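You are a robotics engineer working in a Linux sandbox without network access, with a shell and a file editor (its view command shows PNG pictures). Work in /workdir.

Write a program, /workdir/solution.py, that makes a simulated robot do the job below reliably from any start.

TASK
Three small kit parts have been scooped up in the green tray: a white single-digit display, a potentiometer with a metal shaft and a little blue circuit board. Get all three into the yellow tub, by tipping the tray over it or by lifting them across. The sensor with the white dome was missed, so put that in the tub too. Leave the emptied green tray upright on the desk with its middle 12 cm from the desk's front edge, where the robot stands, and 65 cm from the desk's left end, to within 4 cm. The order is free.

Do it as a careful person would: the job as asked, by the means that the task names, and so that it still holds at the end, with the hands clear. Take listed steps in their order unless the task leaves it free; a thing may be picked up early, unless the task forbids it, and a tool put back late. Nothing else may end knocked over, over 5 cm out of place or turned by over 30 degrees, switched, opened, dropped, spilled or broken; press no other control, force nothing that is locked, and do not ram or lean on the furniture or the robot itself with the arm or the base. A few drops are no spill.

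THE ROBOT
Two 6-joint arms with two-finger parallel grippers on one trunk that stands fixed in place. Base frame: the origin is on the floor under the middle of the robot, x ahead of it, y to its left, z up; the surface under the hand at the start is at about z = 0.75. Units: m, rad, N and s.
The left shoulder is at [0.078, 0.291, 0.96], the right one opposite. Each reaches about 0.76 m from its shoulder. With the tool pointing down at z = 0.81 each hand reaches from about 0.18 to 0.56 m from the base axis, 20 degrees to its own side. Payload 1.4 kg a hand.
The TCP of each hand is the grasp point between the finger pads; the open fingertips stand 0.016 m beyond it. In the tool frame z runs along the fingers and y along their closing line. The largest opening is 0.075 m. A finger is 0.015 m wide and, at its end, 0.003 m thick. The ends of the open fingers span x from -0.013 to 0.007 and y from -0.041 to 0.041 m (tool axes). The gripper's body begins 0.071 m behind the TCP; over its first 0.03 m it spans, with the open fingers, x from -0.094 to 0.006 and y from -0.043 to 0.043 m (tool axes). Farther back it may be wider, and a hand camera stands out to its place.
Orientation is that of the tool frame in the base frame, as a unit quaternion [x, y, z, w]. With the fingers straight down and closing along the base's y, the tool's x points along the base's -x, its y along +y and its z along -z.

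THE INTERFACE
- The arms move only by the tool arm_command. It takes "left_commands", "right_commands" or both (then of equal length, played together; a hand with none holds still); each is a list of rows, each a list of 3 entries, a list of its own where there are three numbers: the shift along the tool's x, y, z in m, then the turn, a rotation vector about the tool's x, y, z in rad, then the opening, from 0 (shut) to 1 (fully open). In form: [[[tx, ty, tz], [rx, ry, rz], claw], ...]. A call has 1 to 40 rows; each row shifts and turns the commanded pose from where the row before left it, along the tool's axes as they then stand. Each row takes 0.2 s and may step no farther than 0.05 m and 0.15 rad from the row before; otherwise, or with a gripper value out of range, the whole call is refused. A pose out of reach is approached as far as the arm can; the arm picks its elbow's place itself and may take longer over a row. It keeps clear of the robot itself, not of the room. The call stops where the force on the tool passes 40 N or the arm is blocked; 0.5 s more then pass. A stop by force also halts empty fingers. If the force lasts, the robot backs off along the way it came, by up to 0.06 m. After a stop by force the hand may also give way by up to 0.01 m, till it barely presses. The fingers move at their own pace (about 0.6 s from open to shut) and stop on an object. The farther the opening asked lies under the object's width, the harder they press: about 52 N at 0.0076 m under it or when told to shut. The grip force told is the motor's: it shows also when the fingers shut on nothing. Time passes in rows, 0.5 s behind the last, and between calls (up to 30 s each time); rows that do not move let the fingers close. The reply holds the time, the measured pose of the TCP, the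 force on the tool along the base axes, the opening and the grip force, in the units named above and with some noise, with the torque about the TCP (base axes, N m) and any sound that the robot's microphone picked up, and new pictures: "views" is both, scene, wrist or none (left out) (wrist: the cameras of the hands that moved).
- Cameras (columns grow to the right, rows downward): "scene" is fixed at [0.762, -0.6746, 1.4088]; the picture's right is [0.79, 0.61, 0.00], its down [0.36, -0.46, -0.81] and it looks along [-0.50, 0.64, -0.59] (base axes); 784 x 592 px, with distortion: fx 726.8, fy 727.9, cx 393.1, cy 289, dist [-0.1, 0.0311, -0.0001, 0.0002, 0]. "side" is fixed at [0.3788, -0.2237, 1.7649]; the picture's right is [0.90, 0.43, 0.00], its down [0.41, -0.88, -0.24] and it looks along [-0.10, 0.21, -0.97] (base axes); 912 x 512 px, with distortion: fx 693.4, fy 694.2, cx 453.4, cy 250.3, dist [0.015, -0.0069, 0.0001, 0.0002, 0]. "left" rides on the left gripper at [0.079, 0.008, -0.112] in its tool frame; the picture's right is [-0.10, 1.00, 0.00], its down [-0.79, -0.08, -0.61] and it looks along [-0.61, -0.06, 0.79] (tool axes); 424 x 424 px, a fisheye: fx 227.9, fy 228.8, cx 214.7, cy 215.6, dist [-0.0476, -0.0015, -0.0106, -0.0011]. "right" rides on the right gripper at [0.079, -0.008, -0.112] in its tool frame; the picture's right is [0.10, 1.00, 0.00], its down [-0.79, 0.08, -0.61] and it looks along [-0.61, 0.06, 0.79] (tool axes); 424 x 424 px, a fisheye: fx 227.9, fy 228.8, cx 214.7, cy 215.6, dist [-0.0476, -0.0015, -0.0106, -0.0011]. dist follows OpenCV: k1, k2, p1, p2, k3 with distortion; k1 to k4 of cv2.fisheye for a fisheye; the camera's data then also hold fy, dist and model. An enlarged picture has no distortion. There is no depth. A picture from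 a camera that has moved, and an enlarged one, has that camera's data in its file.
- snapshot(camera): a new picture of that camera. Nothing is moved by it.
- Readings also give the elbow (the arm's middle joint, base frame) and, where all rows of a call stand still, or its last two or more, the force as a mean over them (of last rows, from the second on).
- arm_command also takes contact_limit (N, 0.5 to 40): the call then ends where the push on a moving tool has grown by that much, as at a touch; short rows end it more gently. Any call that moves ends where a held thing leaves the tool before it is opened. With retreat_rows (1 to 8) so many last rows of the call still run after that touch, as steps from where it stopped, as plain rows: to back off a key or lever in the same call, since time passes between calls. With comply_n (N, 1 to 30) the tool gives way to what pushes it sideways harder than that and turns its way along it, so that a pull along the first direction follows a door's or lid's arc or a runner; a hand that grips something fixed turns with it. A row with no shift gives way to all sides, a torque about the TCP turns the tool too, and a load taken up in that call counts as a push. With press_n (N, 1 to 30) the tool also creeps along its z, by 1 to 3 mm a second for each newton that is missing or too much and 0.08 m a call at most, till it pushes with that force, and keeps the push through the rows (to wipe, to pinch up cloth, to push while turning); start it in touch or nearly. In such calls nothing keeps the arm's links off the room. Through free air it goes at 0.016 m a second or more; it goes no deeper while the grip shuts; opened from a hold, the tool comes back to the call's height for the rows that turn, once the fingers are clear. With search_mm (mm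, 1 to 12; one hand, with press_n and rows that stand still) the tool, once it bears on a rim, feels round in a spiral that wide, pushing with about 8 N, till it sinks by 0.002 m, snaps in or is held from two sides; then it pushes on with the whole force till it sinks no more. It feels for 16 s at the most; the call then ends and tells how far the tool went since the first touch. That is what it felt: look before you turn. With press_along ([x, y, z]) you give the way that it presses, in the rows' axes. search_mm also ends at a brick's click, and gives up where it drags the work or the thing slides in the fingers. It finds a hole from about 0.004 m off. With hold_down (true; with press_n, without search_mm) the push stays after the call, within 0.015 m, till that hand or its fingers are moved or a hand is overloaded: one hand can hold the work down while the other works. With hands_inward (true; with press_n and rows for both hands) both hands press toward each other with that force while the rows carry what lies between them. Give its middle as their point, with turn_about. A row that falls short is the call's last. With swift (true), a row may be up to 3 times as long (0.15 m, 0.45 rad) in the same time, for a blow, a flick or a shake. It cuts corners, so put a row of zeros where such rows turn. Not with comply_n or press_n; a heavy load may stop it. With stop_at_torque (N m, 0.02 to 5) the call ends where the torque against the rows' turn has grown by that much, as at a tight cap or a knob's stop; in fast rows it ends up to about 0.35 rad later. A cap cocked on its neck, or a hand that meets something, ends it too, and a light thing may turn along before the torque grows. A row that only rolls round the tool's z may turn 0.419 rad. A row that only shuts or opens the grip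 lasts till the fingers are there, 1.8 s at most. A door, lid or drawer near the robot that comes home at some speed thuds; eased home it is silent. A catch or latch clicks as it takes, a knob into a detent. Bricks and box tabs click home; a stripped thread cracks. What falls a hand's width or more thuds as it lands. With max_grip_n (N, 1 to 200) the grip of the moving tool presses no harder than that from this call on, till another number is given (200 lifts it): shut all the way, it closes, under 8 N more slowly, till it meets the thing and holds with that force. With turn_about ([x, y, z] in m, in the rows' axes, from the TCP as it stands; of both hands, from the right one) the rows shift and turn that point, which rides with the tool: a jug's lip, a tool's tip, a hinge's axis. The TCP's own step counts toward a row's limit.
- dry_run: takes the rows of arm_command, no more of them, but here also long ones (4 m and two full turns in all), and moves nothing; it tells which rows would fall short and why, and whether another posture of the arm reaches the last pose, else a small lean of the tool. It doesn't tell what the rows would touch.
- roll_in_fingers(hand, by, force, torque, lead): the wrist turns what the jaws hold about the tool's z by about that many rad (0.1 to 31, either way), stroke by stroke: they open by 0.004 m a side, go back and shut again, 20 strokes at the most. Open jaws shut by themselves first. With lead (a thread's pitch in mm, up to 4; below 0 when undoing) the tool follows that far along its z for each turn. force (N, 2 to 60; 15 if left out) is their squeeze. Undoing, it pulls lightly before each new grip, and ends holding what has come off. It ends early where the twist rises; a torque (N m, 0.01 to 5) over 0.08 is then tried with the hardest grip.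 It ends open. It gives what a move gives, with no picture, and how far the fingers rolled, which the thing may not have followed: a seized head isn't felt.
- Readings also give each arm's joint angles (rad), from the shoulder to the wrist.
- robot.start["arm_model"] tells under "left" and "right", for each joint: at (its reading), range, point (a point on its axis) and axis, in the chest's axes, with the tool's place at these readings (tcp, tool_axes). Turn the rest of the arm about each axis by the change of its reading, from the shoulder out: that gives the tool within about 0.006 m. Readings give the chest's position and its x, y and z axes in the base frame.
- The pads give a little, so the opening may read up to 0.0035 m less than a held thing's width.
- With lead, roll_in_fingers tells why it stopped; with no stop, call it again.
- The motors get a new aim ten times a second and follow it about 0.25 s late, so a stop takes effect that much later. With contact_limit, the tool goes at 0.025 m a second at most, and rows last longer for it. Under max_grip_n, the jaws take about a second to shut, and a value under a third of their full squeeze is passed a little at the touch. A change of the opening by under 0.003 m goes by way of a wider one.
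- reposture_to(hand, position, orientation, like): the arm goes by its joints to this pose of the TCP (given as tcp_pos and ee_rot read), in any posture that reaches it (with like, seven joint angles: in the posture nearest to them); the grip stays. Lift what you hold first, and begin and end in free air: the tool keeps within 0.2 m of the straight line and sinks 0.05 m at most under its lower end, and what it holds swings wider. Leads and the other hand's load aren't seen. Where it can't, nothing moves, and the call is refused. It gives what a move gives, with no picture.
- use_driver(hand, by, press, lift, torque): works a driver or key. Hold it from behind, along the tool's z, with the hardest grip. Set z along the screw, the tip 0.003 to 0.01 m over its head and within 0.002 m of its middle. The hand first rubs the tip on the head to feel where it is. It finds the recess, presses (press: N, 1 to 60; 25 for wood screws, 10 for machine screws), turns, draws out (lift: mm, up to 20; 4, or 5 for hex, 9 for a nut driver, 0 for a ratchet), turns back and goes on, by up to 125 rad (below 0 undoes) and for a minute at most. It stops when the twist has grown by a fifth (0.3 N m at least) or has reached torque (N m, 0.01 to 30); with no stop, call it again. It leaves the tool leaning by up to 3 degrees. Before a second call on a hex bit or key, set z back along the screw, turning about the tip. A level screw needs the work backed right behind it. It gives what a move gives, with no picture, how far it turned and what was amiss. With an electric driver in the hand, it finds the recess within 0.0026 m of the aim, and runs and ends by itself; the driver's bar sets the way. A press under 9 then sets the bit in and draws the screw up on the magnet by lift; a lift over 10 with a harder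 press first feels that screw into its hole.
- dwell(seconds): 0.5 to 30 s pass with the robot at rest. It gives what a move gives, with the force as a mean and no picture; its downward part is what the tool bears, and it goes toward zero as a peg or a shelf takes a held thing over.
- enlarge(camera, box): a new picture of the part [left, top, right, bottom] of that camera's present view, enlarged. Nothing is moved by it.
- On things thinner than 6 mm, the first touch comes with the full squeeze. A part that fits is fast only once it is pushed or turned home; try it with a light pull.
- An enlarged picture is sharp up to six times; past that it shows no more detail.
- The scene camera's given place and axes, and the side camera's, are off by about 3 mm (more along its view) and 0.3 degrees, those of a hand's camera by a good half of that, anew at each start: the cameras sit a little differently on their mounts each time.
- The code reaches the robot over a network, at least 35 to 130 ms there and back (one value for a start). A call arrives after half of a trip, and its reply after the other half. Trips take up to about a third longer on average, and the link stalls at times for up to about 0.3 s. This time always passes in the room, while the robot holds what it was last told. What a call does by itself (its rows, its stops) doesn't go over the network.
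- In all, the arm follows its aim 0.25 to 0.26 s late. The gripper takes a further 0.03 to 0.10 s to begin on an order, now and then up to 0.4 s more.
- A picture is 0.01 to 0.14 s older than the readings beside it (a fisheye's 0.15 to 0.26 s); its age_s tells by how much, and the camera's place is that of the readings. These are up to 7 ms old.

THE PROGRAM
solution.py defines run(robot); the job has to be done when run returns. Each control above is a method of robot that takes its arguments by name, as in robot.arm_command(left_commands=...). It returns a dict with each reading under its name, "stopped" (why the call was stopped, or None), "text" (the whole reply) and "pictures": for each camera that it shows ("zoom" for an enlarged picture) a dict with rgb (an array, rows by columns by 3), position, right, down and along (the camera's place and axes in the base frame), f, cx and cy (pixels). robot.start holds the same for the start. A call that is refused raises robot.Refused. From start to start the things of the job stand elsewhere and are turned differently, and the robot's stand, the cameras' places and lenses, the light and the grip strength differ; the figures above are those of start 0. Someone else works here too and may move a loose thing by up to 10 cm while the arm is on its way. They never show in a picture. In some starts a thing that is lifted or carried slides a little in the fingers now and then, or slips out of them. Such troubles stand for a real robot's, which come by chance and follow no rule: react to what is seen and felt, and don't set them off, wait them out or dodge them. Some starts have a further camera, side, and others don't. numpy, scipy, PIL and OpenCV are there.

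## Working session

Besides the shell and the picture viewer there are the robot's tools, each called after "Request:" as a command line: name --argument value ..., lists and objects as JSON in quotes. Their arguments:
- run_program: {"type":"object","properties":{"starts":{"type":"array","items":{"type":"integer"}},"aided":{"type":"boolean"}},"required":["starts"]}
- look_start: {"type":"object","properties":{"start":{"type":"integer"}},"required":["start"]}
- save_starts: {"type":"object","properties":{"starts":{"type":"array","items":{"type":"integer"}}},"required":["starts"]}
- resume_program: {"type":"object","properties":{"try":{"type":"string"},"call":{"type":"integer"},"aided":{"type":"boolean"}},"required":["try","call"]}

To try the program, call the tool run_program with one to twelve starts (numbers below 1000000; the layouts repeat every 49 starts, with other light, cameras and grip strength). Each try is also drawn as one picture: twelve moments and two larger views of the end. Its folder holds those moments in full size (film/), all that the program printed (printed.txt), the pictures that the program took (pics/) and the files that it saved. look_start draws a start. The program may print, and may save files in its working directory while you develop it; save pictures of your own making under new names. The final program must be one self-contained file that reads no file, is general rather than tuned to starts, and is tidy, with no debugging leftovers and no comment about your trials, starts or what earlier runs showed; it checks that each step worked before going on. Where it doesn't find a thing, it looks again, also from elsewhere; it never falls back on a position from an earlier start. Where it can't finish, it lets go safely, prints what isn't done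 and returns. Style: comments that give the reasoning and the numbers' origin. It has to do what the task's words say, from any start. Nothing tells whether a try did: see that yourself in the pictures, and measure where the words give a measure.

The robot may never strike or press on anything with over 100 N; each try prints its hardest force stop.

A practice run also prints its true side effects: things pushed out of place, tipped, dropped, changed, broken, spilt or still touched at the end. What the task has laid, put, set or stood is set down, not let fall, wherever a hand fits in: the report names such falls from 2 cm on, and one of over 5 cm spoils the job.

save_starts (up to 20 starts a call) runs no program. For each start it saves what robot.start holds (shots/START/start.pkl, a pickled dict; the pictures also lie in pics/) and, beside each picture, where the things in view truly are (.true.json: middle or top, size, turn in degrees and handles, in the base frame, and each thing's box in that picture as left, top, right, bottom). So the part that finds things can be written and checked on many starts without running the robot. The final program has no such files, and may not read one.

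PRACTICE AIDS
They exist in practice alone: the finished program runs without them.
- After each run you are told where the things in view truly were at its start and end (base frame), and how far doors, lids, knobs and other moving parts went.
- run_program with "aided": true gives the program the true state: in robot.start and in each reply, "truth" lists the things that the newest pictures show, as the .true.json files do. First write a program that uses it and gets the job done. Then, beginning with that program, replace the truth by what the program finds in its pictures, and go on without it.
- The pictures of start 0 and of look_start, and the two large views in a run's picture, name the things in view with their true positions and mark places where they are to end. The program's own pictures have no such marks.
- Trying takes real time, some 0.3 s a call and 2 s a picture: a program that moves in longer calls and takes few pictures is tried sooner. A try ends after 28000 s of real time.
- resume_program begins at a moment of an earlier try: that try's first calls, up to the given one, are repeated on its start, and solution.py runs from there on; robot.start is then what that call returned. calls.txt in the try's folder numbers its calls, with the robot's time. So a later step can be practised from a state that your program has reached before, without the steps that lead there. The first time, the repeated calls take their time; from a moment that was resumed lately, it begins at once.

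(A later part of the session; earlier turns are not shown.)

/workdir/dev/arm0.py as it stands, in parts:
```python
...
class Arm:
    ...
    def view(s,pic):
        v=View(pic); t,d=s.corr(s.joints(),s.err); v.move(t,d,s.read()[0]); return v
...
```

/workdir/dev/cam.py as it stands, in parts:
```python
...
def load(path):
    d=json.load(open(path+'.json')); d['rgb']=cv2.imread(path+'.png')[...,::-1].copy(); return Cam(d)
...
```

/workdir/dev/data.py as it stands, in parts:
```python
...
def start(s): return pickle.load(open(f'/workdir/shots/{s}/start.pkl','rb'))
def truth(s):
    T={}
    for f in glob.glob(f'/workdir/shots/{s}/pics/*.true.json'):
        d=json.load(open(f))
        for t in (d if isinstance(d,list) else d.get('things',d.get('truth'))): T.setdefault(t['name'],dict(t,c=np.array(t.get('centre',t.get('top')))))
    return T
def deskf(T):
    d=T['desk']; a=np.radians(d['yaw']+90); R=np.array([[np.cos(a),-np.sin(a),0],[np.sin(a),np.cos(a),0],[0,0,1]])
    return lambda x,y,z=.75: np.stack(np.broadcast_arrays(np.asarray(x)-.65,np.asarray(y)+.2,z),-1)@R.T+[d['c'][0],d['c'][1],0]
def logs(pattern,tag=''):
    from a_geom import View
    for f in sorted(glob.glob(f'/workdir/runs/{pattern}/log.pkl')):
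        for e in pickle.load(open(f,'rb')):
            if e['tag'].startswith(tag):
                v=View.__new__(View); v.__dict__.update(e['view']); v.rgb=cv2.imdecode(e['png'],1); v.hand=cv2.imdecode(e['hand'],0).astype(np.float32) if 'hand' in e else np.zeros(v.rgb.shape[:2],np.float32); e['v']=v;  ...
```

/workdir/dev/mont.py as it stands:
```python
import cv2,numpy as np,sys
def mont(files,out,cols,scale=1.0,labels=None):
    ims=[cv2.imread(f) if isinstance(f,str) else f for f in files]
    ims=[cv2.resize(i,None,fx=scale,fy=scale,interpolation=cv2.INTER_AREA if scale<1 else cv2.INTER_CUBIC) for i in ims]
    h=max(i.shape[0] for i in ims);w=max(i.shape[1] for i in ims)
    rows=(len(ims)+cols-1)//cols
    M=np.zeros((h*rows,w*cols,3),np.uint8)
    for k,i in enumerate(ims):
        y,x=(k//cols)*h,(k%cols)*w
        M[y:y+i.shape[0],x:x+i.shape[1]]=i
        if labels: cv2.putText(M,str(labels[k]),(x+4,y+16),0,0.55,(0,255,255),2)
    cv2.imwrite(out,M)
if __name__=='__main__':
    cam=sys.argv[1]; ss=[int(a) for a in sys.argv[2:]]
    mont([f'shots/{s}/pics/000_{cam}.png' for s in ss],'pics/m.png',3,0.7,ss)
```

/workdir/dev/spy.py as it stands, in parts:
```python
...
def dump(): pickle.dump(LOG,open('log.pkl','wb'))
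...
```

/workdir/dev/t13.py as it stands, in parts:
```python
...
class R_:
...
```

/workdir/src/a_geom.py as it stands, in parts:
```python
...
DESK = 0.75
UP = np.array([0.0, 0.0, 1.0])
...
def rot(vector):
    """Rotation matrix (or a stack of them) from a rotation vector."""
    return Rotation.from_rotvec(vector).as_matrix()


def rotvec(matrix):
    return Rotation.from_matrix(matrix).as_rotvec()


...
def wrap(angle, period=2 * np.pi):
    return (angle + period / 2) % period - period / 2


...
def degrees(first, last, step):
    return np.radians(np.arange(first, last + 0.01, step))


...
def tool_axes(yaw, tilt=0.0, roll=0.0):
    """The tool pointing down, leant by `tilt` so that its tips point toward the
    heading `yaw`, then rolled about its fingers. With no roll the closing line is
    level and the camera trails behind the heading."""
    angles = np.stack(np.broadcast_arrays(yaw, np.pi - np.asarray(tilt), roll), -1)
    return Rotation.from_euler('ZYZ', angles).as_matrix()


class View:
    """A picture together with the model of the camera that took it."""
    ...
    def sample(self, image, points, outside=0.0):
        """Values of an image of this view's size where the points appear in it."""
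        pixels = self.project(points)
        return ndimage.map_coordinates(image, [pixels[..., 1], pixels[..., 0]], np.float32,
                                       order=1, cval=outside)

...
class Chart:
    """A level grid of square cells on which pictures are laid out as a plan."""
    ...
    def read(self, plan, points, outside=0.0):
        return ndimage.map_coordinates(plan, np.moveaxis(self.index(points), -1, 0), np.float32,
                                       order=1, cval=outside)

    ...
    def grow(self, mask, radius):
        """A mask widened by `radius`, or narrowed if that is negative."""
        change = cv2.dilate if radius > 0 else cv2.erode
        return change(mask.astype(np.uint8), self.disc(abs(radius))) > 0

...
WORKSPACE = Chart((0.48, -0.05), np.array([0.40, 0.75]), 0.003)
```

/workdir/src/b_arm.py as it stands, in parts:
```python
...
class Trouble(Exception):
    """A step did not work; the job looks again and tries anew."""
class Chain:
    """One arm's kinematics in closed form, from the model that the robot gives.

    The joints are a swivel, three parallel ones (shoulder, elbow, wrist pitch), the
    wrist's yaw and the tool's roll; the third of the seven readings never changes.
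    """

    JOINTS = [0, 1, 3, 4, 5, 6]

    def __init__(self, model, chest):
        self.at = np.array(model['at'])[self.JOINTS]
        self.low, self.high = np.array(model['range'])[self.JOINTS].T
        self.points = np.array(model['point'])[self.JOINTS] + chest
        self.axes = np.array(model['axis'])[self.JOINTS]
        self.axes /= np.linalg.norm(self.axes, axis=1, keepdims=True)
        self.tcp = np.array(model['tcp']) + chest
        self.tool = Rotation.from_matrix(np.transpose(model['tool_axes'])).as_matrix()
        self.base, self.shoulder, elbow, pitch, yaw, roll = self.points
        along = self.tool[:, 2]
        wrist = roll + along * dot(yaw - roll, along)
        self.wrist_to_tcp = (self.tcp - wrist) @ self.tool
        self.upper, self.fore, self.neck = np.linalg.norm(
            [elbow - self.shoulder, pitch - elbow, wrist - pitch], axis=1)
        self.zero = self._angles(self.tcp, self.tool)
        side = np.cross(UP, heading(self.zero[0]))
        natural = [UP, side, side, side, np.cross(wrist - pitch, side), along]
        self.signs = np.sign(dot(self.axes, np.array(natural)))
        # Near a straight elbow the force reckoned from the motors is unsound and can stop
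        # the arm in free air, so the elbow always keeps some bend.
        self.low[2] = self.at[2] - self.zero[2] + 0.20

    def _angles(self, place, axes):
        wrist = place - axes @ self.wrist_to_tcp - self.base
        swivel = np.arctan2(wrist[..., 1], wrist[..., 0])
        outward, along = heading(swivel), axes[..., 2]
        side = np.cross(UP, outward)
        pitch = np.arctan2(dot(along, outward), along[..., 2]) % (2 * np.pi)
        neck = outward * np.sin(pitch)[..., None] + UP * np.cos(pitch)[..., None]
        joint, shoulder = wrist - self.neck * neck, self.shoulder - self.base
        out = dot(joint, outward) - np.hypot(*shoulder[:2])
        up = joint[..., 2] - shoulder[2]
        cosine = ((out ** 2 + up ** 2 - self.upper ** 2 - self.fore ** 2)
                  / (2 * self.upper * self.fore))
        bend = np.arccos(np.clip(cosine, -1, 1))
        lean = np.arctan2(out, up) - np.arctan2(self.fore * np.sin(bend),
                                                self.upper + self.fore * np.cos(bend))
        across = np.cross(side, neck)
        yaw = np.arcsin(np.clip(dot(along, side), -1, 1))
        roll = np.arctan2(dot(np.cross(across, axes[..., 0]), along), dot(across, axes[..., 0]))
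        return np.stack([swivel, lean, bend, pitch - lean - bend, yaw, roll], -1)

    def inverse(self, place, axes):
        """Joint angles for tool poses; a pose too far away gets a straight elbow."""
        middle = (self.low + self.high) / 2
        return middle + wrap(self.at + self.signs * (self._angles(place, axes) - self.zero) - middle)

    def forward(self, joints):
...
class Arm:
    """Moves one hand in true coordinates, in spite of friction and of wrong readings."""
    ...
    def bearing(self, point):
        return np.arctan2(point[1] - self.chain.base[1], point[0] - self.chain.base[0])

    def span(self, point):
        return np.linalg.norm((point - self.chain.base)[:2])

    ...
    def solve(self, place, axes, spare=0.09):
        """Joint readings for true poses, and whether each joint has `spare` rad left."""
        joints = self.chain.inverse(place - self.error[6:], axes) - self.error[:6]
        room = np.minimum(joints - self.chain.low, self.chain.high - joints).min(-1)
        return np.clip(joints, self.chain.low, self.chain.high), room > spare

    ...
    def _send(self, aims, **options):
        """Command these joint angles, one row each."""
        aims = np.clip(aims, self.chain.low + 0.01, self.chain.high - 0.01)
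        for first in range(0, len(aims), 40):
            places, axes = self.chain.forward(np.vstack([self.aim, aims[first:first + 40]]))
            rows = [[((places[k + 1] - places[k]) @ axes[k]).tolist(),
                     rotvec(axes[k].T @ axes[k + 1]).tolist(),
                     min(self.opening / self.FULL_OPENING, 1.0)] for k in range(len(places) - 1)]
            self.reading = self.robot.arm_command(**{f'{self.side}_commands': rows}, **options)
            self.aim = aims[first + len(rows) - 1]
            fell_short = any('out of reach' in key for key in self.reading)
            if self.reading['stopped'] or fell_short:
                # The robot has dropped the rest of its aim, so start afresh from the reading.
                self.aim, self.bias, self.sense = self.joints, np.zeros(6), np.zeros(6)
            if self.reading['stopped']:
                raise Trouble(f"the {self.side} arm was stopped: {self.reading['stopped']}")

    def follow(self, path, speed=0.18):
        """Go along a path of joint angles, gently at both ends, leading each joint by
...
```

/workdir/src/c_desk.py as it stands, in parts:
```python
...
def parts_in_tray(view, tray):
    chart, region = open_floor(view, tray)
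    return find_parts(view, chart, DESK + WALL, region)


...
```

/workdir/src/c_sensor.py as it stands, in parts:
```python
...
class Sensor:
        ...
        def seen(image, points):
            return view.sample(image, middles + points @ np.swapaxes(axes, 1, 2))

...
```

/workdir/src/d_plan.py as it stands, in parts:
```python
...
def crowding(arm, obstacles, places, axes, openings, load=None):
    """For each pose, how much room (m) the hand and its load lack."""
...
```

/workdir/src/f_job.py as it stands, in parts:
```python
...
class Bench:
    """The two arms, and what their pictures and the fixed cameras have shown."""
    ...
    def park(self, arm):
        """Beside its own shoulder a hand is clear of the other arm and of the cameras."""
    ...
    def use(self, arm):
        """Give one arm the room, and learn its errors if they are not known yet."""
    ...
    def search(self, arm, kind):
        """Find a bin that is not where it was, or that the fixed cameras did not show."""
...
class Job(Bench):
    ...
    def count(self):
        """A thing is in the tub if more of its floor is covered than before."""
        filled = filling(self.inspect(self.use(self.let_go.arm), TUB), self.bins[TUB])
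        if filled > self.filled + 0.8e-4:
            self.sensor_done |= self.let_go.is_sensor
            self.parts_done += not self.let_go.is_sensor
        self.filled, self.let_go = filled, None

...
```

View /tmp/a.png

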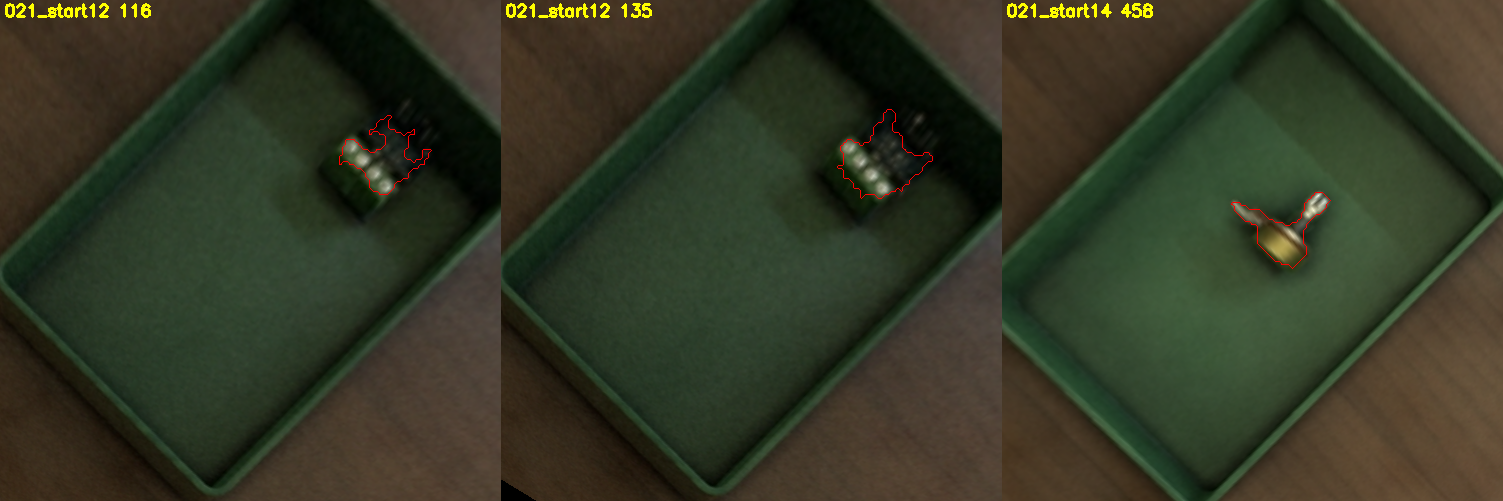

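```bash
cd /workdir; sed -n 70,115p runs/021_start28/notes.txt | cut -c1-170; cat dev/t13.py; cd dev; python -c "
from data import *
from a_geom import *
for s in (6,14,16,18,21,28,33,36,39,41,42,26,32,44):
    T=truth(s); f=deskf(T); t=T.get('spent cell tub'); print(s,t and (t['c'][:2].round(3),t['yaw']),'sensor',f(.619,-.107)[:2].round(3),'tray',f(.392,.11)[:2].round(3),'goal',f(.28,.1)[:2].round(3))
"
```

```text
182.2 #99 count 2 False 368
182.2 #99 == take_from_tray
186.6 #102 inspect right green tray [-0.1  2.6] -0.1 [ 0.5  0.3  0.2  0.6  1.  -2.2] [ 5. -0.  2.]
186.6 #102   parts [579]
194.4 #105   rim share 0.42
194.4 #105   rim share 0.42
194.4 #105 glance green tray 2.0 [-0.7  0.9] -0.3
198.4 #107 approach right 0.4   4.0 y 112 t  0 r   0 o 36.8 err [ 0.3 -0.3  0. ] bend 1.99
201.2 #108   fingers 0.0 0.0211
203.6 #109    MOVED motor driver board [ 0.354 -0.181  0.758] -> [ 0.351 -0.182  0.837] -136.0 1
203.6 #109 == deliver
209.6 #110    MOVED motor driver board [ 0.351 -0.182  0.837] -> [ 0.235 -0.21   0.839] 146.0 15
210.7 #112 glance yellow tub 0.9 [1.  1.1] 0.1
218.2 #116    TEXT None ["right hand out of reach, approached as far as the arm can: row 10 (row 10: the arm would meet the robot's body; short by 0.003 m and 0.0 rad)"]
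219.0 #117    TEXT None ["right hand out of reach, approached as far as the arm can: row 1 (row 1: the arm would meet the robot's body; short by 0.006 m and 0.0 rad)"]
219.8 #118    TEXT None ["right hand out of reach, approached as far as the arm can: row 1 (row 1: the arm would meet the robot's body; short by 0.006 m and 0.0 rad)"]
219.8 #118 approach right 4.5   3.8 y  30 t 15 r   0 o 30.1 err [-0.8  0.   4.5] bend 2.49
221.6 #119    MOVED motor driver board [ 0.233 -0.212  0.775] -> [ 0.239 -0.207  0.765] 130.0 31
221.6 #119    MOVED potentiometer [ 0.219 -0.207  0.76 ] -> [ 0.213 -0.204  0.76 ] 128.0 0
221.6 #119   fingers 0.0301 0.0301
227.6 #123 inspect right yellow tub [ 1.1 -0.1] 0.2 [ 0.4  0.3  0.2  0.6  1.  -2.2] [ 5. -0.  2.]
227.6 #123 count 3 False 1045
227.6 #123 == take_from_tray
232.0 #126 inspect right green tray [-0.  2.] 0.2 [ 0.5  0.2  0.3  0.6  1.  -2.3] [ 5. -0.  2.]
232.0 #126   parts []
232.0 #126 == take_sensor
237.4 #130 survey [ 1.9 -1.4] 0.2 [ 2.4 -1.9] 0.5
237.4 #131   fit_sensor [ 0.437  -0.521   0.7623] 0.63
253.2 #134   fit_sensor [ 0.4367 -0.5165  0.7623] 0.87
253.2 #134 sight 0.87 [ 0.4358 -0.5174  0.7652] 101.0
258.9 #137   fit_sensor [ 0.4358 -0.5174  0.7652] 0.75
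258.9 #137 sight 0.75 [ 0.4329 -0.5214  0.7677] 100.0
264.1 #140 approach right 1.4   3.9 y  61 t 24 r  20 o 38.0 err [ 1.3 -0.1 -0.3] bend 1.42
266.8 #141   fingers 0.0 0.023
269.2 #142    MOVED motion sensor [ 0.433 -0.516  0.764] -> [ 0.429 -0.512  0.839] -80.0 1
269.2 #142 == deliver
274.1 #143    MOVED motion sensor [ 0.429 -0.512  0.839] -> [ 0.22  -0.23   0.837] -41.0 16
275.2 #145   rim share 0.48
275.2 #145   rim share 0.52
275.2 #145 glance yellow tub 2.8 [1.9 0.9] 0.5
278.0 #146    TEXT None ["right hand out of reach, approached as far as the arm can: row 5 (row 5: the arm would meet the robot's body; short by 0.001 m and 0.07 rad)"]
287.4 #148    TEXT None ["right hand out of reach, approached as far as the arm can: row 1 (row 1: the arm would meet the robot's body; short by 0.005 m and 0.035 rad)"]
288.3 #149    TEXT None ["right hand out of reach, approached as far as the arm can: row 1 (row 1: the arm would meet the robot's body; short by 0.002 m and 0.14 rad)"]
289.1 #150    TEXT None ["right hand out of reach, approached as far as the arm can: row 1 (row 1: the arm would meet the robot's body; short by 0.002 m and 0.14 rad)"]
306.4 #153    MOVED motion sensor [ 0.219 -0.23   0.835] -> [ 0.228 -0.236  0.828] -47.0 16
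307.2 #154    MOVED motion sensor [ 0.228 -0.236  0.828] -> [ 0.224 -0.239  0.826] -46.0 16
from data import *
from d_plan import *
import time
def box(c,yaw,L,W,H,z0):
    x,y,z=grid(np.arange(-L/2,L/2+1e-4,.002),np.arange(-W/2,W/2+1e-4,.002),np.arange(0,H,.003)); return np.c_[x,y,z]@rot(UP*yaw).T+[c[0],c[1],z0]
def rect(chart,c,yaw,L,W): return (abs((chart.xy-c[:2])@rot(UP*yaw)[:2,:2])<[L/2,W/2]).all(-1)
def clutter(T):
    f=deskf(T); y0=np.radians(T['desk']['yaw']+90); W=WORKSPACE; D=np.radians
    low=rect(W,f(.53,-.109),y0,.1,.08)|rect(W,f(.479,-.214),y0,.075,.127)|rect(W,f(.553,-.199),y0,.08,.067)|rect(W,f(.683,-.123),y0+D(27),.068,.062)|rect(W,f(.56,-.28),y0,.2,.16)
    return [Heap(W,low,.77),Heap(W,rect(W,f(.572,.001),y0+D(-7),.188,.15)|rect(W,f(.592,.164),y0+D(-7),.188,.17),.789)]
def eul(p,a): 
    e=Rotation.from_matrix(p.axes).as_euler('ZYZ'); return '%5.1f y%4.0f t%3.0f r%4.0f'%(p.cost,np.degrees(wrap(e[0]-a.bearing(p.place))),180-np.degrees(e[1]),np.degrees(e[2]))
class R_:
    def __init__(s,st): s.start=st
if __name__=='__main__':
  import warnings; warnings.simplefilter('ignore')
  for s in map(int,sys.argv[1:]):
    t0=time.time();st=start(s);T=truth(s);f=deskf(T); arms=[Arm(R_(st),x) for x in('left','right')]
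    tray=Bin(TRAY,T['parts tray']['c'],np.radians(T['parts tray']['yaw'])); tub=Bin(TUB,T['spent cell tub']['c'],np.radians(T['spent cell tub']['yaw']))
    ob=clutter(T); goal=f(.28,.1); y0=np.radians(T['desk']['yaw']+90); t2=Bin(TRAY,goal,tray.yaw)
    sens=box(f(.619,-.107),y0+np.radians(-34),.024,.032,.02,.752); board=box(f(.325,.09),y0,.028,.022,.013,.753)
    for a in arms:
        sh=plan_shift(a,ob+[tub],[],tray,goal)[0]; g=plan_grasp(a,ob+[tub,t2],board,.753); gs=plan_grasp(a,ob+[tub,t2],sens,.752)
        load=box([0,0],0,.028,.022,.013,.002); r=plan_release(a,ob+[tub,t2],tub,load,.03,.014)
        print('%2d'%s,a.side[0],' | '.join(n+' '+(eul(p,a) if p.place is not None else ' '*21) for n,p in(('shift',sh),('board',g),('sens',gs),('rel',r))),'%.0fs'%(time.time()-t0))
6 (array([ 0.207, -0.235]), -18.0) sensor [ 0.433 -0.513] tray [ 0.426 -0.199] goal [ 0.34  -0.127]
14 (array([ 0.202, -0.167]), 132.0) sensor [ 0.468 -0.478] tray [ 0.461 -0.164] goal [ 0.375 -0.092]
16 (array([ 0.208, -0.157]), -94.0) sensor [ 0.398 -0.478] tray [ 0.391 -0.164] goal [ 0.305 -0.092]
18 (array([ 0.214, -0.163]), -24.0) sensor [ 0.433 -0.513] tray [ 0.426 -0.199] goal [ 0.34  -0.127]
21 (array([ 0.227, -0.142]), -154.0) sensor [ 0.468 -0.478] tray [ 0.461 -0.164] goal [ 0.375 -0.092]
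28 (array([ 0.229, -0.219]), -128.0) sensor [ 0.433 -0.513] tray [ 0.426 -0.199] goal [ 0.34  -0.127]
33 (array([ 0.213, -0.139]), -64.0) sensor [ 0.433 -0.442] tray [ 0.426 -0.128] goal [ 0.34  -0.056]
36 (array([ 0.225, -0.198]), -13.0) sensor [ 0.433 -0.513] tray [ 0.426 -0.199] goal [ 0.34  -0.127]
39 (array([ 0.203, -0.17 ]), 172.0) sensor [ 0.433 -0.513] tray [ 0.426 -0.199] goal [ 0.34  -0.127]
41 (array([ 0.202, -0.214]), -116.0) sensor [ 0.468 -0.478] tray [ 0.461 -0.164] goal [ 0.375 -0.092]
42 (array([ 0.229, -0.106]), -90.0) sensor [ 0.619 -0.107] tray [0.392 0.11 ] goal [0.28 0.1 ]
26 (array([ 0.468, -0.116]), 48.0) sensor [ 0.719 -0.057] tray [0.492 0.16 ] goal [0.38 0.15]
32 (array([ 0.459, -0.117]), 34.0) sensor [ 0.719 -0.107] tray [0.492 0.11 ] goal [0.38 0.1 ]
44 (array([ 0.418, -0.09 ]), 177.0) sensor [ 0.669 -0.107] tray [0.442 0.11 ] goal [0.33 0.1 ]
```

```bash
cd /workdir; cat > solution.py <<'E'
import sys; sys.path.insert(0,'/workdir/src')
import pickle,time
from f_job import *
def run(robot):
    B=Bench(robot); rng=np.random.default_rng(0); out=[]
    for arm in B.arms: B.park(arm)
    for arm,n in ((B.arms[1],900),(B.arms[0],300)):
        k=0; t0=time.time()
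        while k<n and time.time()-t0<900:
            p=rng.uniform([.18,-.27,.765],[.25,-.12,.86]); yaw=rng.uniform(-2.1,2.1); tilt=np.radians(rng.uniform(-25,45))
            ax=tool_axes(arm.bearing(p)+yaw,tilt)
            q,ok=arm.solve(p,ax,0.03)
            if not ok or crowding(arm,[],p[None],ax[None],0.035)[0]>0.004: continue
            k+=1
            hi=p+[0.1,0,0]; hi[2]=0.9
            P,A=arm.chain.forward(arm.aim); ps=[P,hi,np.r_[p[:2],0.9],p]; As=[A,tool_axes(arm.bearing(hi),0.2),ax,ax]
            rows=[[((ps[i+1]-ps[i])@As[i]).tolist(),rotvec(As[i].T@As[i+1]).tolist(),0.47] for i in range(3)]
            try: r=robot.dry_run(**{arm.side+'_commands':rows}); t=r['text']
            except robot.Refused as e: t='REFUSED '+str(e)
            if k<3: print(t[:500], list(r))
            out.append((arm.side,p,ax,q,yaw,tilt,t))
        print(arm.side,k,time.time()-t0)
    pickle.dump(out,open('probe.pkl','wb'))
E
```

```text
(no output)
```

Request:
run_program --starts '[28]' --aided true

```text
start 28: the program ran to its end; ended at 143 s after 1202 calls; force stops 0; side effects: none; picture: runs/024_start28/film.png
truly, at the start (base frame, m): motion sensor middle [0.433, -0.514, 0.764], turned -79.0 degrees; spent cell tub top [0.229, -0.219, 0.752], turned -128.0 degrees; motor driver board middle [0.45, -0.238, 0.76], turned -135.0 degrees; single-digit display middle [0.404, -0.196, 0.759], turned -135.0 degrees; potentiometer middle [0.432, -0.213, 0.762], turned -135.0 degrees; parts tray middle [0.426, -0.2, 0.763], turned -45.0 degrees; desk middle [0.389, -0.601, 0.375], turned -135.0 degrees; sealed character display pack middle [0.258, -0.49, 0.761], turned -45.0 degrees; ultrasonic sensor middle [0.345, -0.498, 0.759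], turned -150.0 degrees; sealed controller board pack middle [0.372, -0.456, 0.76], turned -45.0 degrees; sealed diode pack middle [0.321, -0.532, 0.758], turned -45.0 degrees; propeller middle [0.34, -0.563, 0.757], turned -45.0 degrees; zip bag with a servo middle [0.286, -0.595, 0.76], turned -45.0 degrees; rainbow ribbon cable middle [0.46, -0.413, 0.766], turned -45.0 degrees; jumper wire middle [0.427, -0.398, 0.755], turned -45.0 degrees; jumper wire middle [0.433, -0.399, 0.755], turned -45.0 degrees
truly, at the end (base frame, m): motion sensor middle [0.433, -0.514, 0.764], turned -79.0 degrees; spent cell tub top [0.229, -0.219, 0.752], turned -128.0 degrees; motor driver board middle [0.45, -0.238, 0.76], turned -135.0 degrees; single-digit display middle [0.404, -0.196, 0.759], turned -135.0 degrees; potentiometer middle [0.432, -0.213, 0.762], turned -135.0 degrees; parts tray middle [0.426, -0.2, 0.763], turned -45.0 degrees; desk middle [0.389, -0.601, 0.375], turned -135.0 degrees; sealed character display pack middle [0.258, -0.49, 0.761], turned -45.0 degrees; sealed diode pack middle [0.321, -0.532, 0.758], turned -45.0 degrees; zip bag with a servo middle [0.286, -0.595, 0.76], turned -45.0 degrees; ultrasonic sensor middle [0.345, -0.498, 0.759], turned -150.0 degrees; sleeved remote control middle [0.195, -0.61, 0.756], turned 147.0 degrees; propeller middle [0.34, -0.563, 0.757], turned -45.0 degrees; sealed controller board pack middle [0.372, -0.456, 0.76], turned -45.0 degrees; zip bag with a motor middle [0.246, -0.651, 0.76], turned -45.0 degrees; black battery lead middle [0.394, -0.578, 0.755]
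truly, parts that move: remote two key slides from 0 (shut) to 0 (open) mm: -0 at the start, -0 to -0 on the way, -0 at the end
every row is in reach ['stopped', 'text', 'every row is in reach', 'truth', 'pictures']
every row is in reach ['stopped', 'text', 'every row is in reach', 'truth', 'pictures']
right 900 259.8614618778229
left hand would fall short: row 1, 2 (row 1: joint 4 at its end (1 is at the shoulder); short by 0.021 m and 0.052 rad; another posture of the arm reaches the last pose) ['stopped', 'text', 'left hand would fall short', 'truth', 'pictures']
left hand would fall short: row 1, 2 (row 1: joint 4 at its end (1 is at the shoulder); short by 0.047 m and 0.14 rad; another posture of the arm reaches the last pose) ['stopped', 'text', 'left hand would fall short', 'truth', 'pictures']
left 300 104.30171084403992
```

```bash
cd /workdir/dev; cat > t53.py <<'E'
from data import *
from f_job import *
from t13 import R_
import re,collections
D=pickle.load(open('/workdir/runs/024_start28/probe.pkl','rb'))
print(collections.Counter((d[0],re.sub(r'[\d.]+','N',d[-1])[:110]) for d in D).most_common(14))
st=start(28); arms={x:Arm(R_(st),x) for x in('left','right')}
import matplotlib; matplotlib.use('Agg'); import matplotlib.pyplot as plt
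fig,ax=plt.subplots(1,3,figsize=(18,6))
for d in D:
    side,p,A,q,yaw,tilt,t=d
    if side!='right': continue
    a=arms[side]; body='body' in t; ok='every' in t
    c='g' if ok else 'r' if body else 'b'
    ax[0].plot(np.degrees(yaw),np.degrees(tilt),c+'.'); ax[1].plot(np.degrees(yaw),a.span(p),c+'.')
    w=p-A[:,2]*0.2; ax[2].plot(a.span(w),q[2],c+'.')
plt.tight_layout(); plt.savefig('/tmp/a.png',dpi=80)
print(arms['right'].chain.low,arms['right'].chain.high,arms['right'].chain.wrist_to_tcp,arms['right'].chain.neck,arms['right'].chain.upper,arms['right'].chain.fore,arms['right'].chain.points)
E
python t53.py
```

```text
[(('right', 'every row is in reach'), 710), (('right', "right hand would fall short: row N (row N: the arm would meet the robot's body; short by N m and N rad; no cle"), 163), (('left', "left hand would fall short: row N, N (row N: the arm can't take that pose from this posture; short by N m and "), 93), (('left', 'left hand would fall short: row N, N (row N: joint N at its end (N is at the shoulder); short by N m and N rad'), 64), (('left', 'every row is in reach'), 39), (('left', "left hand would fall short: row N, N, N (row N: the arm can't take that pose from this posture; short by N m a"), 37), (('left', 'left hand would fall short: row N, N, N (row N: joint N at its end (N is at the shoulder); short by N m and N '), 21), (('left', 'left hand would fall short: row N (row N: joint N at its end (N is at the shoulder); short by N m and N rad; a'), 17), (('left', "left hand would fall short: row N (row N: the arm can't take that pose from this posture; short by N m and N r"), 17), (('right', "right hand would fall short: row N (row N: the arm would meet the robot's body; short by N m and N rad; anothe"), 12), (('left', "left hand would fall short: row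 N (row N: the arm would meet the robot's body; short by N m and N rad; no clea"), 12), (('right', "right hand would fall short: row N, N (row N: the arm would meet the robot's body; short by N m and N rad; no "), 11), (('right', "right hand would fall short: row N, N (row N: the arm would meet the robot's body; short by N m and N rad; ano"), 4)]Traceback (most recent call last):
  File "/workdir/dev/t53.py", line 8, in <module>
    import matplotlib; matplotlib.use('Agg'); import matplotlib.pyplot as plt
    ^^^^^^^^^^^^^^^^^
ModuleNotFoundError: No module named 'matplotlib'
```

View /tmp/a.png

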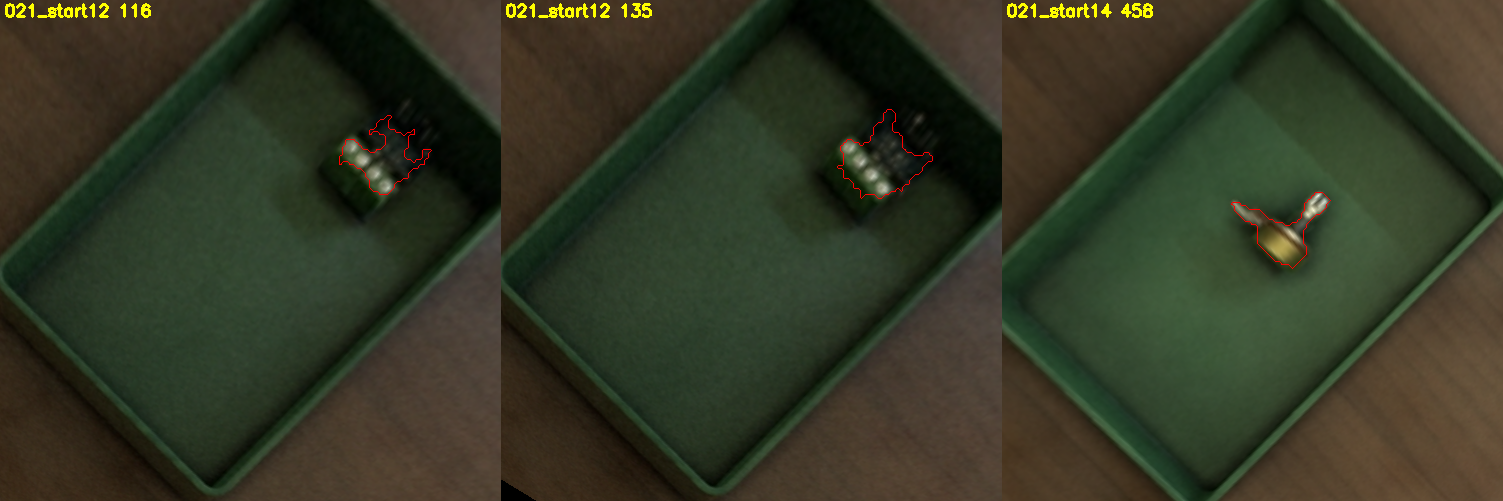

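```bash
cd /workdir/dev; cat > t53.py <<'E'
from data import *
from f_job import *
from t13 import R_
D=[d for d in pickle.load(open('/workdir/runs/024_start28/probe.pkl','rb')) if d[0]=='right']
st=start(28); a=Arm(R_(st),'right')
bad=np.array(['body' in d[-1] for d in D]); P=np.array([d[1] for d in D]); A=np.array([d[2] for d in D]); Q=np.array([d[3] for d in D]); yaw=np.degrees([d[4] for d in D]); tilt=np.degrees([d[5] for d in D])
def sc(x,y,name):
    im=np.full((420,520,3),255,np.uint8)
    for u,v,b in zip(x,y,bad): cv2.circle(im,(int(10+500*(u-x.min())/np.ptp(x)),int(410-400*(v-y.min())/np.ptp(y))),2,(0,0,255) if b else (0,160,0),-1)
    cv2.putText(im,'%s x %.3f..%.3f y %.3f..%.3f'%(name,x.min(),x.max(),y.min(),y.max()),(5,14),0,.45,(0,0,0)); return im
def at(v): return P+A@np.array(v)
def rad(p): return np.hypot(p[:,0]-.06,p[:,1]+.3)
if __name__=='__main__':
  cam=at([.087,-.008,-.122])
  ims=[sc(yaw,tilt,'yaw tilt'),sc(yaw,rad(P),'yaw span'),sc(rad(at([0,0,-.2])),Q[:,2],'wrist span, elbow'),sc(rad(cam),cam[:,2],'cam r z'),sc(cam[:,0],cam[:,2],'cam x z'),sc(rad(at([-.045,0,-.2])),rad(cam),'wrist r, cam r')]
  cv2.imwrite('/tmp/a.png',np.vstack([np.hstack(ims[:3]),np.hstack(ims[3:])]))
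  print(a.chain.low,a.chain.high,a.chain.wrist_to_tcp,a.chain.neck,a.chain.upper,a.chain.fore,a.chain.points)
E
python t53.py
```

```text
[-2.5831 -1.5359  0.4397 -1.5359  0.0349 -2.0595] [3.0194 2.0595 3.0543 1.5359 3.1067 2.0595] [0.0439 0.     0.1663] 0.07394881070811003 0.2640233512399992 0.2522666050035161 [[ 0.06   -0.3001  0.919 ]
 [ 0.0774 -0.31    0.9599]
 [ 0.1252 -0.3375  1.2181]
 [ 0.3416 -0.4617  1.2553]
 [ 0.3761 -0.4815  1.1815]
 [ 0.342  -0.4618  1.146 ]]
```

View /tmp/a.png

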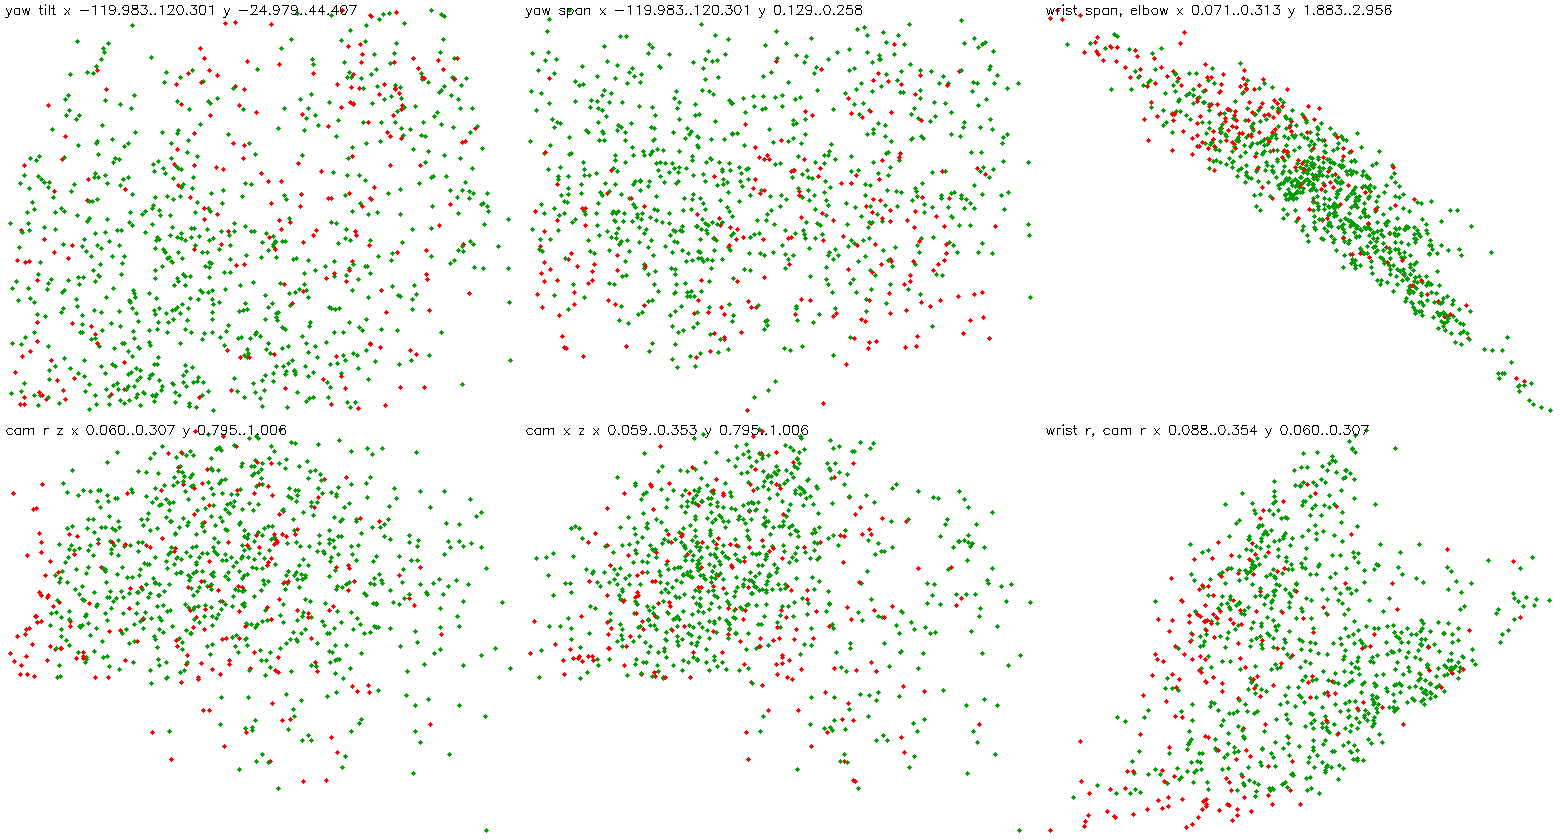

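```bash
cd /workdir/dev; cat > t54.py <<'E'
from t53 import *
shape,shares,room=HANDS['right']; shape=shape.copy(); shape[:,1]+=0.0175*shares
pts=P[:,None]+shape@np.swapaxes(A,1,2)
def beam(points):
    beyond = abs(points - [0.05, 0.0, 0.83]) - [0.12, 0.425, 0.03]
    return np.linalg.norm(np.maximum(beyond, 0), axis=-1) + np.minimum(beyond.max(-1), 0)
b=beam(pts); r=np.hypot(pts[...,0]-.06,pts[...,1]+.3)
G={'fing':shape[:,2]>-.062,'body':(shape[:,2]<-.062)&(shape[:,0]<.01),'cam':shape[:,0]>.01}
F={}
for k,m in G.items(): F[k+'_beam']=b[:,m].min(1); F[k+'_sh']=r[:,m].min(1)
F['wrist_sh']=rad(at([-.044,0,-.166])); F['elbow']=-Q[:,2]
left=np.ones(len(P),bool)
for it in range(6):
    best=None
    for k,v in F.items():
        o=np.argsort(v[left]); bb=bad[left][o]; gain=np.cumsum(np.where(bb,1,-0.5)); i=gain.argmax()
        if best is None or gain[i]>best[0]: best=(gain[i],k,v[left][o][i],bb[:i+1].sum(),i+1)
    print(best); left&=F[best[1]]>best[2]
print(left.sum(),bad[left].sum())
ims=[sc(np.minimum(F['fing_beam'],.06),np.minimum(F['body_beam'],.06),'fing body'),sc(np.minimum(F['cam_beam'],.06),np.minimum(F['body_beam'],.06),'cam body'),sc(F['cam_sh'],F['body_sh'],'cam_sh body_sh')]
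cv2.imwrite('/tmp/a.png',np.hstack(ims))
import collections,re
print(collections.Counter(re.search(r'short: ([^(]*)',d[-1]).group(1) for d in D if 'body' in d[-1]))
E
python t54.py
```

```text
(np.float64(113.5), 'fing_beam', np.float64(0.009619646483116875), np.int64(146), np.int64(211))
(np.float64(24.0), 'cam_sh', np.float64(0.06562867566911346), np.int64(24), np.int64(24))
(np.float64(7.5), 'body_beam', np.float64(0.01374975624797066), np.int64(15), np.int64(30))
(np.float64(2.5), 'elbow', np.float64(-2.847987534329816), np.int64(4), np.int64(7))
(np.float64(-0.5), 'fing_beam', np.float64(0.009671866070007997), np.int64(0), np.int64(1))
(np.float64(-0.5), 'fing_beam', np.float64(0.009731900452548502), np.int64(0), np.int64(1))
626 1
Counter({'row 3 ': 175, 'row 2, 3 ': 15})
```

View /tmp/a.png

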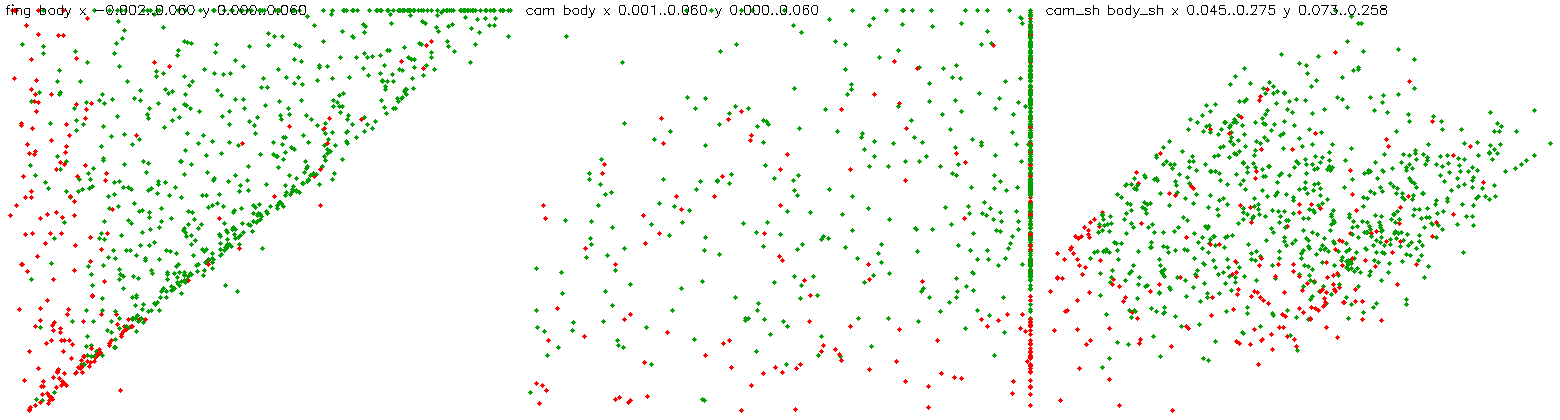

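```bash
cd /workdir/dev; cat > t55.py <<'E'
from data import *
from f_job import *
ims=[];lab=[];seen=set()
for e in logs('0[12]*','inspect green'):
    if 'bin' not in e or 'motor driver board' not in e['T']: continue
    key=e['run'][4:]
    if key in seen: continue
    v=e['v']; b=Bin(TRAY,*e['bin']); parts=parts_in_tray(v,b)
    if len(parts)!=3: continue
    seen.add(key)
    ch=Chart((0,0),np.array([0.03,0.066]),0.0003); y=b.yaw+wrap(np.radians(e['T']['parts tray']['yaw'])-b.yaw,np.pi)*0+np.pi/2
    pts=ch.at(.758)@rot(UP*y).T+np.r_[b.middle[:2],0]
    im=np.stack([v.sample(v.rgb[...,k].astype(np.float32),pts) for k in (2,1,0)],-1); im=np.clip(im*110/np.median(im[...,1]),0,255).astype(np.uint8)
    for p in parts:
        m=p.chart.read(p.level,pts,1)<0; im[m&~ch.grow(m,-0.0004)]=(0,0,255)
    ims.append(np.ascontiguousarray(im)); lab.append(e['run'])
print(len(ims)); mont(ims[:16],'/tmp/a.png',4,1.0,lab)
E
python t55.py
```

```text
12
```

View /tmp/a.png

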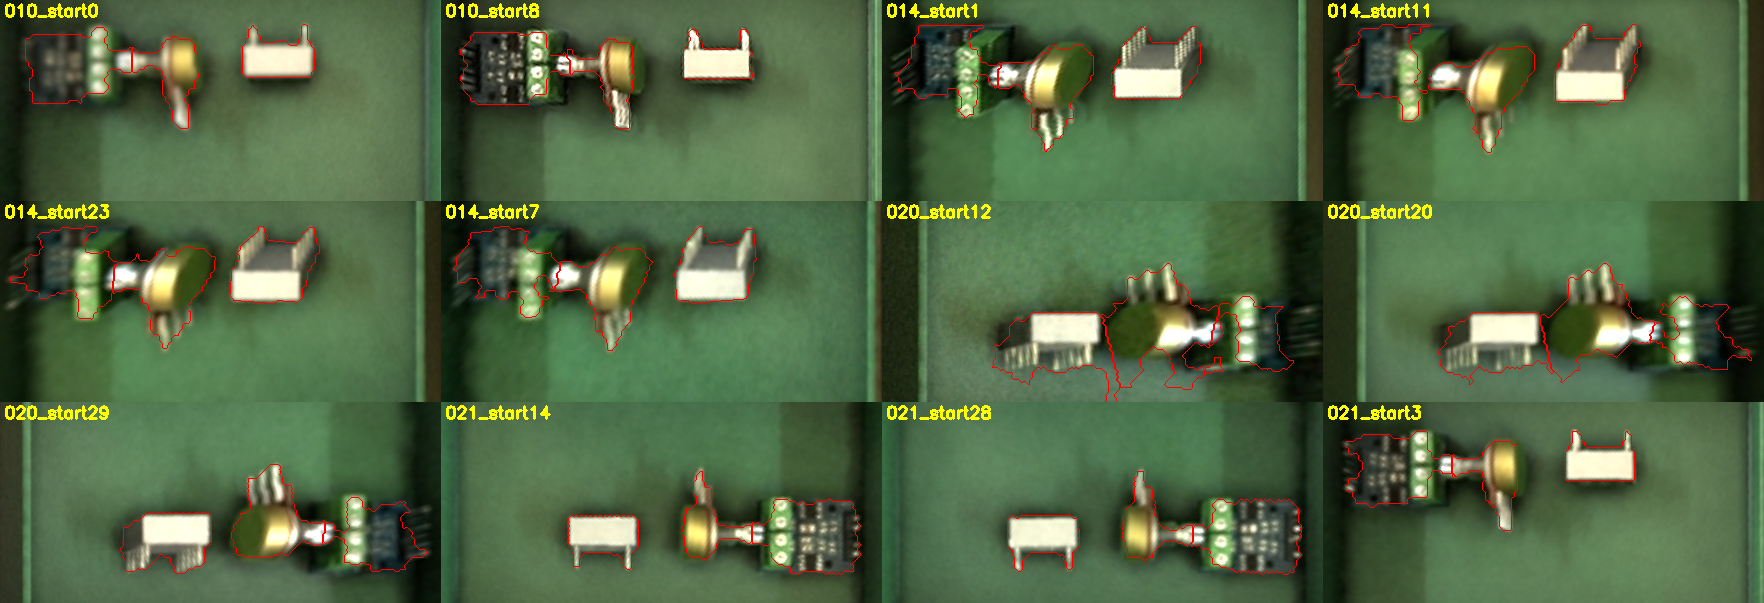

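```bash
cd /workdir/src; cp -r ../src /tmp/src_021; python - <<'E'
import re
def sub(f,a,b):
    s=open(f).read(); assert s.count(a)==1,(f,a,s.count(a)); open(f,'w').write(s.replace(a,b))
# ---- arm
sub('b_arm.py','''        # Near a straight elbow the force reckoned from the motors is unsound and can stop
        # the arm in free air, so the elbow always keeps some bend.
        self.low[2] = self.at[2] - self.zero[2] + 0.20

    def _angles(self, place, axes):''','''        self.low[2] = self.at[2] - self.zero[2] + self.LEAST_BEND
        # Folded further, the robot finds the forearm in the way of the shoulder.
        self.high[2] = 2.88

    def _angles(self, place, axes, least_bend=0.0):''')
sub('b_arm.py','''    JOINTS = [0, 1, 3, 4, 5, 6]
''','''    JOINTS = [0, 1, 3, 4, 5, 6]
    # Near a straight elbow the force reckoned from the motors is unsound and can stop the
    # arm in free air, so the elbow always keeps some bend.
    LEAST_BEND = 0.20
''')
sub('b_arm.py','''        cosine = ((out ** 2 + up ** 2 - self.upper ** 2 - self.fore ** 2)
                  / (2 * self.upper * self.fore))
        bend = np.arccos(np.clip(cosine, -1, 1))
''','''        squares, product = self.upper ** 2 + self.fore ** 2, 2 * self.upper * self.fore
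        out = np.minimum(out, np.sqrt(abs(squares + product * np.cos(least_bend) - up ** 2)))
        bend = np.arccos(np.clip((out ** 2 + up ** 2 - squares) / product, -1, 1))
''')
sub('b_arm.py','''    def inverse(self, place, axes):
        """Joint angles for tool poses; a pose too far away gets a straight elbow."""
        middle = (self.low + self.high) / 2
        return middle + wrap(self.at + self.signs * (self._angles(place, axes) - self.zero) - middle)
''','''    def inverse(self, place, axes, error):
        """Readings for tool poses, if the joints truly stand `error` beyond them. A pose
        that is too far away keeps its height and is drawn in toward the shoulder."""
        angles = self._angles(place, axes, self.LEAST_BEND + 0.02 + error[2])
        middle = (self.low + self.high) / 2
        return middle + wrap(self.at + self.signs * (angles - self.zero) - error - middle)
''')
sub('b_arm.py','''        joints = self.chain.inverse(place - self.error[6:], axes) - self.error[:6]
''','''        joints = self.chain.inverse(place - self.error[6:], axes, self.error[:6])
''')
sub('b_arm.py','''            if self.reading['stopped'] or fell_short:
                # The robot has dropped the rest of its aim, so start afresh from the reading.
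                self.aim, self.bias, self.sense = self.joints, np.zeros(6), np.zeros(6)
            if self.reading['stopped']:
                raise Trouble(f"the {self.side} arm was stopped: {self.reading['stopped']}")
''','''            if self.reading['stopped'] or fell_short:
                # The robot has dropped the rest of its aim, so start afresh from the reading.
                self.aim, self.bias, self.sense = self.joints, np.zeros(6), np.zeros(6)
                break
        if self.reading['stopped']:
            raise Trouble(f"the {self.side} arm was stopped: {self.reading['stopped']}")
''')
E
cd ../dev; python - <<'E'
from data import *
from f_job import *
from t13 import R_
for s in ('left','right'):
    a=Arm(R_(start(0)),s); print(a.chain.signs)
E
grep -rn "chain.inverse" *.py | head -3
```

```text
[-1.  1.  1.  1.  1. -1.]
[ 1.  1.  1.  1. -1.  1.]
arm0.py:40:        q,slack=s.chain.inverse(p-s.err[6:],R); q=q-s.err[:6]
arm0.py:66:        q0=s.chain.inverse(*s.aim)[0]; q1,ok=s.solve(np.array(p,float),R)
arm0.py:82:            q=s.chain.inverse(*s.aim)[0]+gain*(s.solve(p,R)[0]-s.chain.inverse(*s.read())[0])
```

```bash
cd /workdir/src; python - <<'E'
def sub(f,a,b):
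    s=open(f).read(); assert s.count(a)==1,(f,a,s.count(a)); open(f,'w').write(s.replace(a,b))
sub('b_arm.py','''        # Folded further, the robot finds the forearm in the way of the shoulder.
        self.high[2] = 2.88
''','')
E
cd ../dev; cat > t56.py <<'E'
from data import *
from f_job import *
import warnings; warnings.simplefilter('ignore')
def find_box(view,BOX=.789):
    colours,grow=view.colours,WORKSPACE.grow
    bright = colours.light > 1.45 * np.median(colours.light[colours.wood])
    white = np.float32(ndimage.binary_fill_holes(colours.grey & bright))
    box = np.all([view.sample(white, WORKSPACE.at(z)) > 0.5 for z in (DESK, BOX)], 0)
    core=grow(grow(box,-0.03),0.03)
    out=np.zeros(box.shape,np.uint8)
    for c in cv2.findContours(np.uint8(core),cv2.RETR_EXTERNAL,cv2.CHAIN_APPROX_SIMPLE)[0]:
        cv2.fillConvexPoly(out,np.int32(cv2.boxPoints(cv2.minAreaRect(c))*16),1,shift=4)
    return box,core,out>0
ims=[];lab=[]
for s in range(0,49,4):
    S=start(s); T=truth(s); f=deskf(T); y0=np.radians(T['desk']['yaw']+90)
    for cam in('scene','side'):
        v=View(S['pictures'][cam]); box,core,out=find_box(v)
        ch=Chart((0,0),np.array([0.15,0.13]),0.001); pts=ch.at(.788)@rot(UP*y0).T+np.r_[f(.58,-.02)[:2],0]
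        im=np.stack([v.sample(v.rgb[...,k].astype(np.float32),pts) for k in (2,1,0)],-1).astype(np.uint8)
        for m,c in((box,(255,0,0)),(core,(0,255,0)),(out,(0,0,255))):
            m=WORKSPACE.read(np.float32(m),pts)>.5; im[m&~ch.grow(m,-0.001)]=c
        ims.append(np.ascontiguousarray(im[::-1,::-1])); lab.append('%d %s'%(s,cam))
mont(ims[:24],'/tmp/a.png',6,1.0,lab)
E
python t56.py
```

```text
(no output)
```

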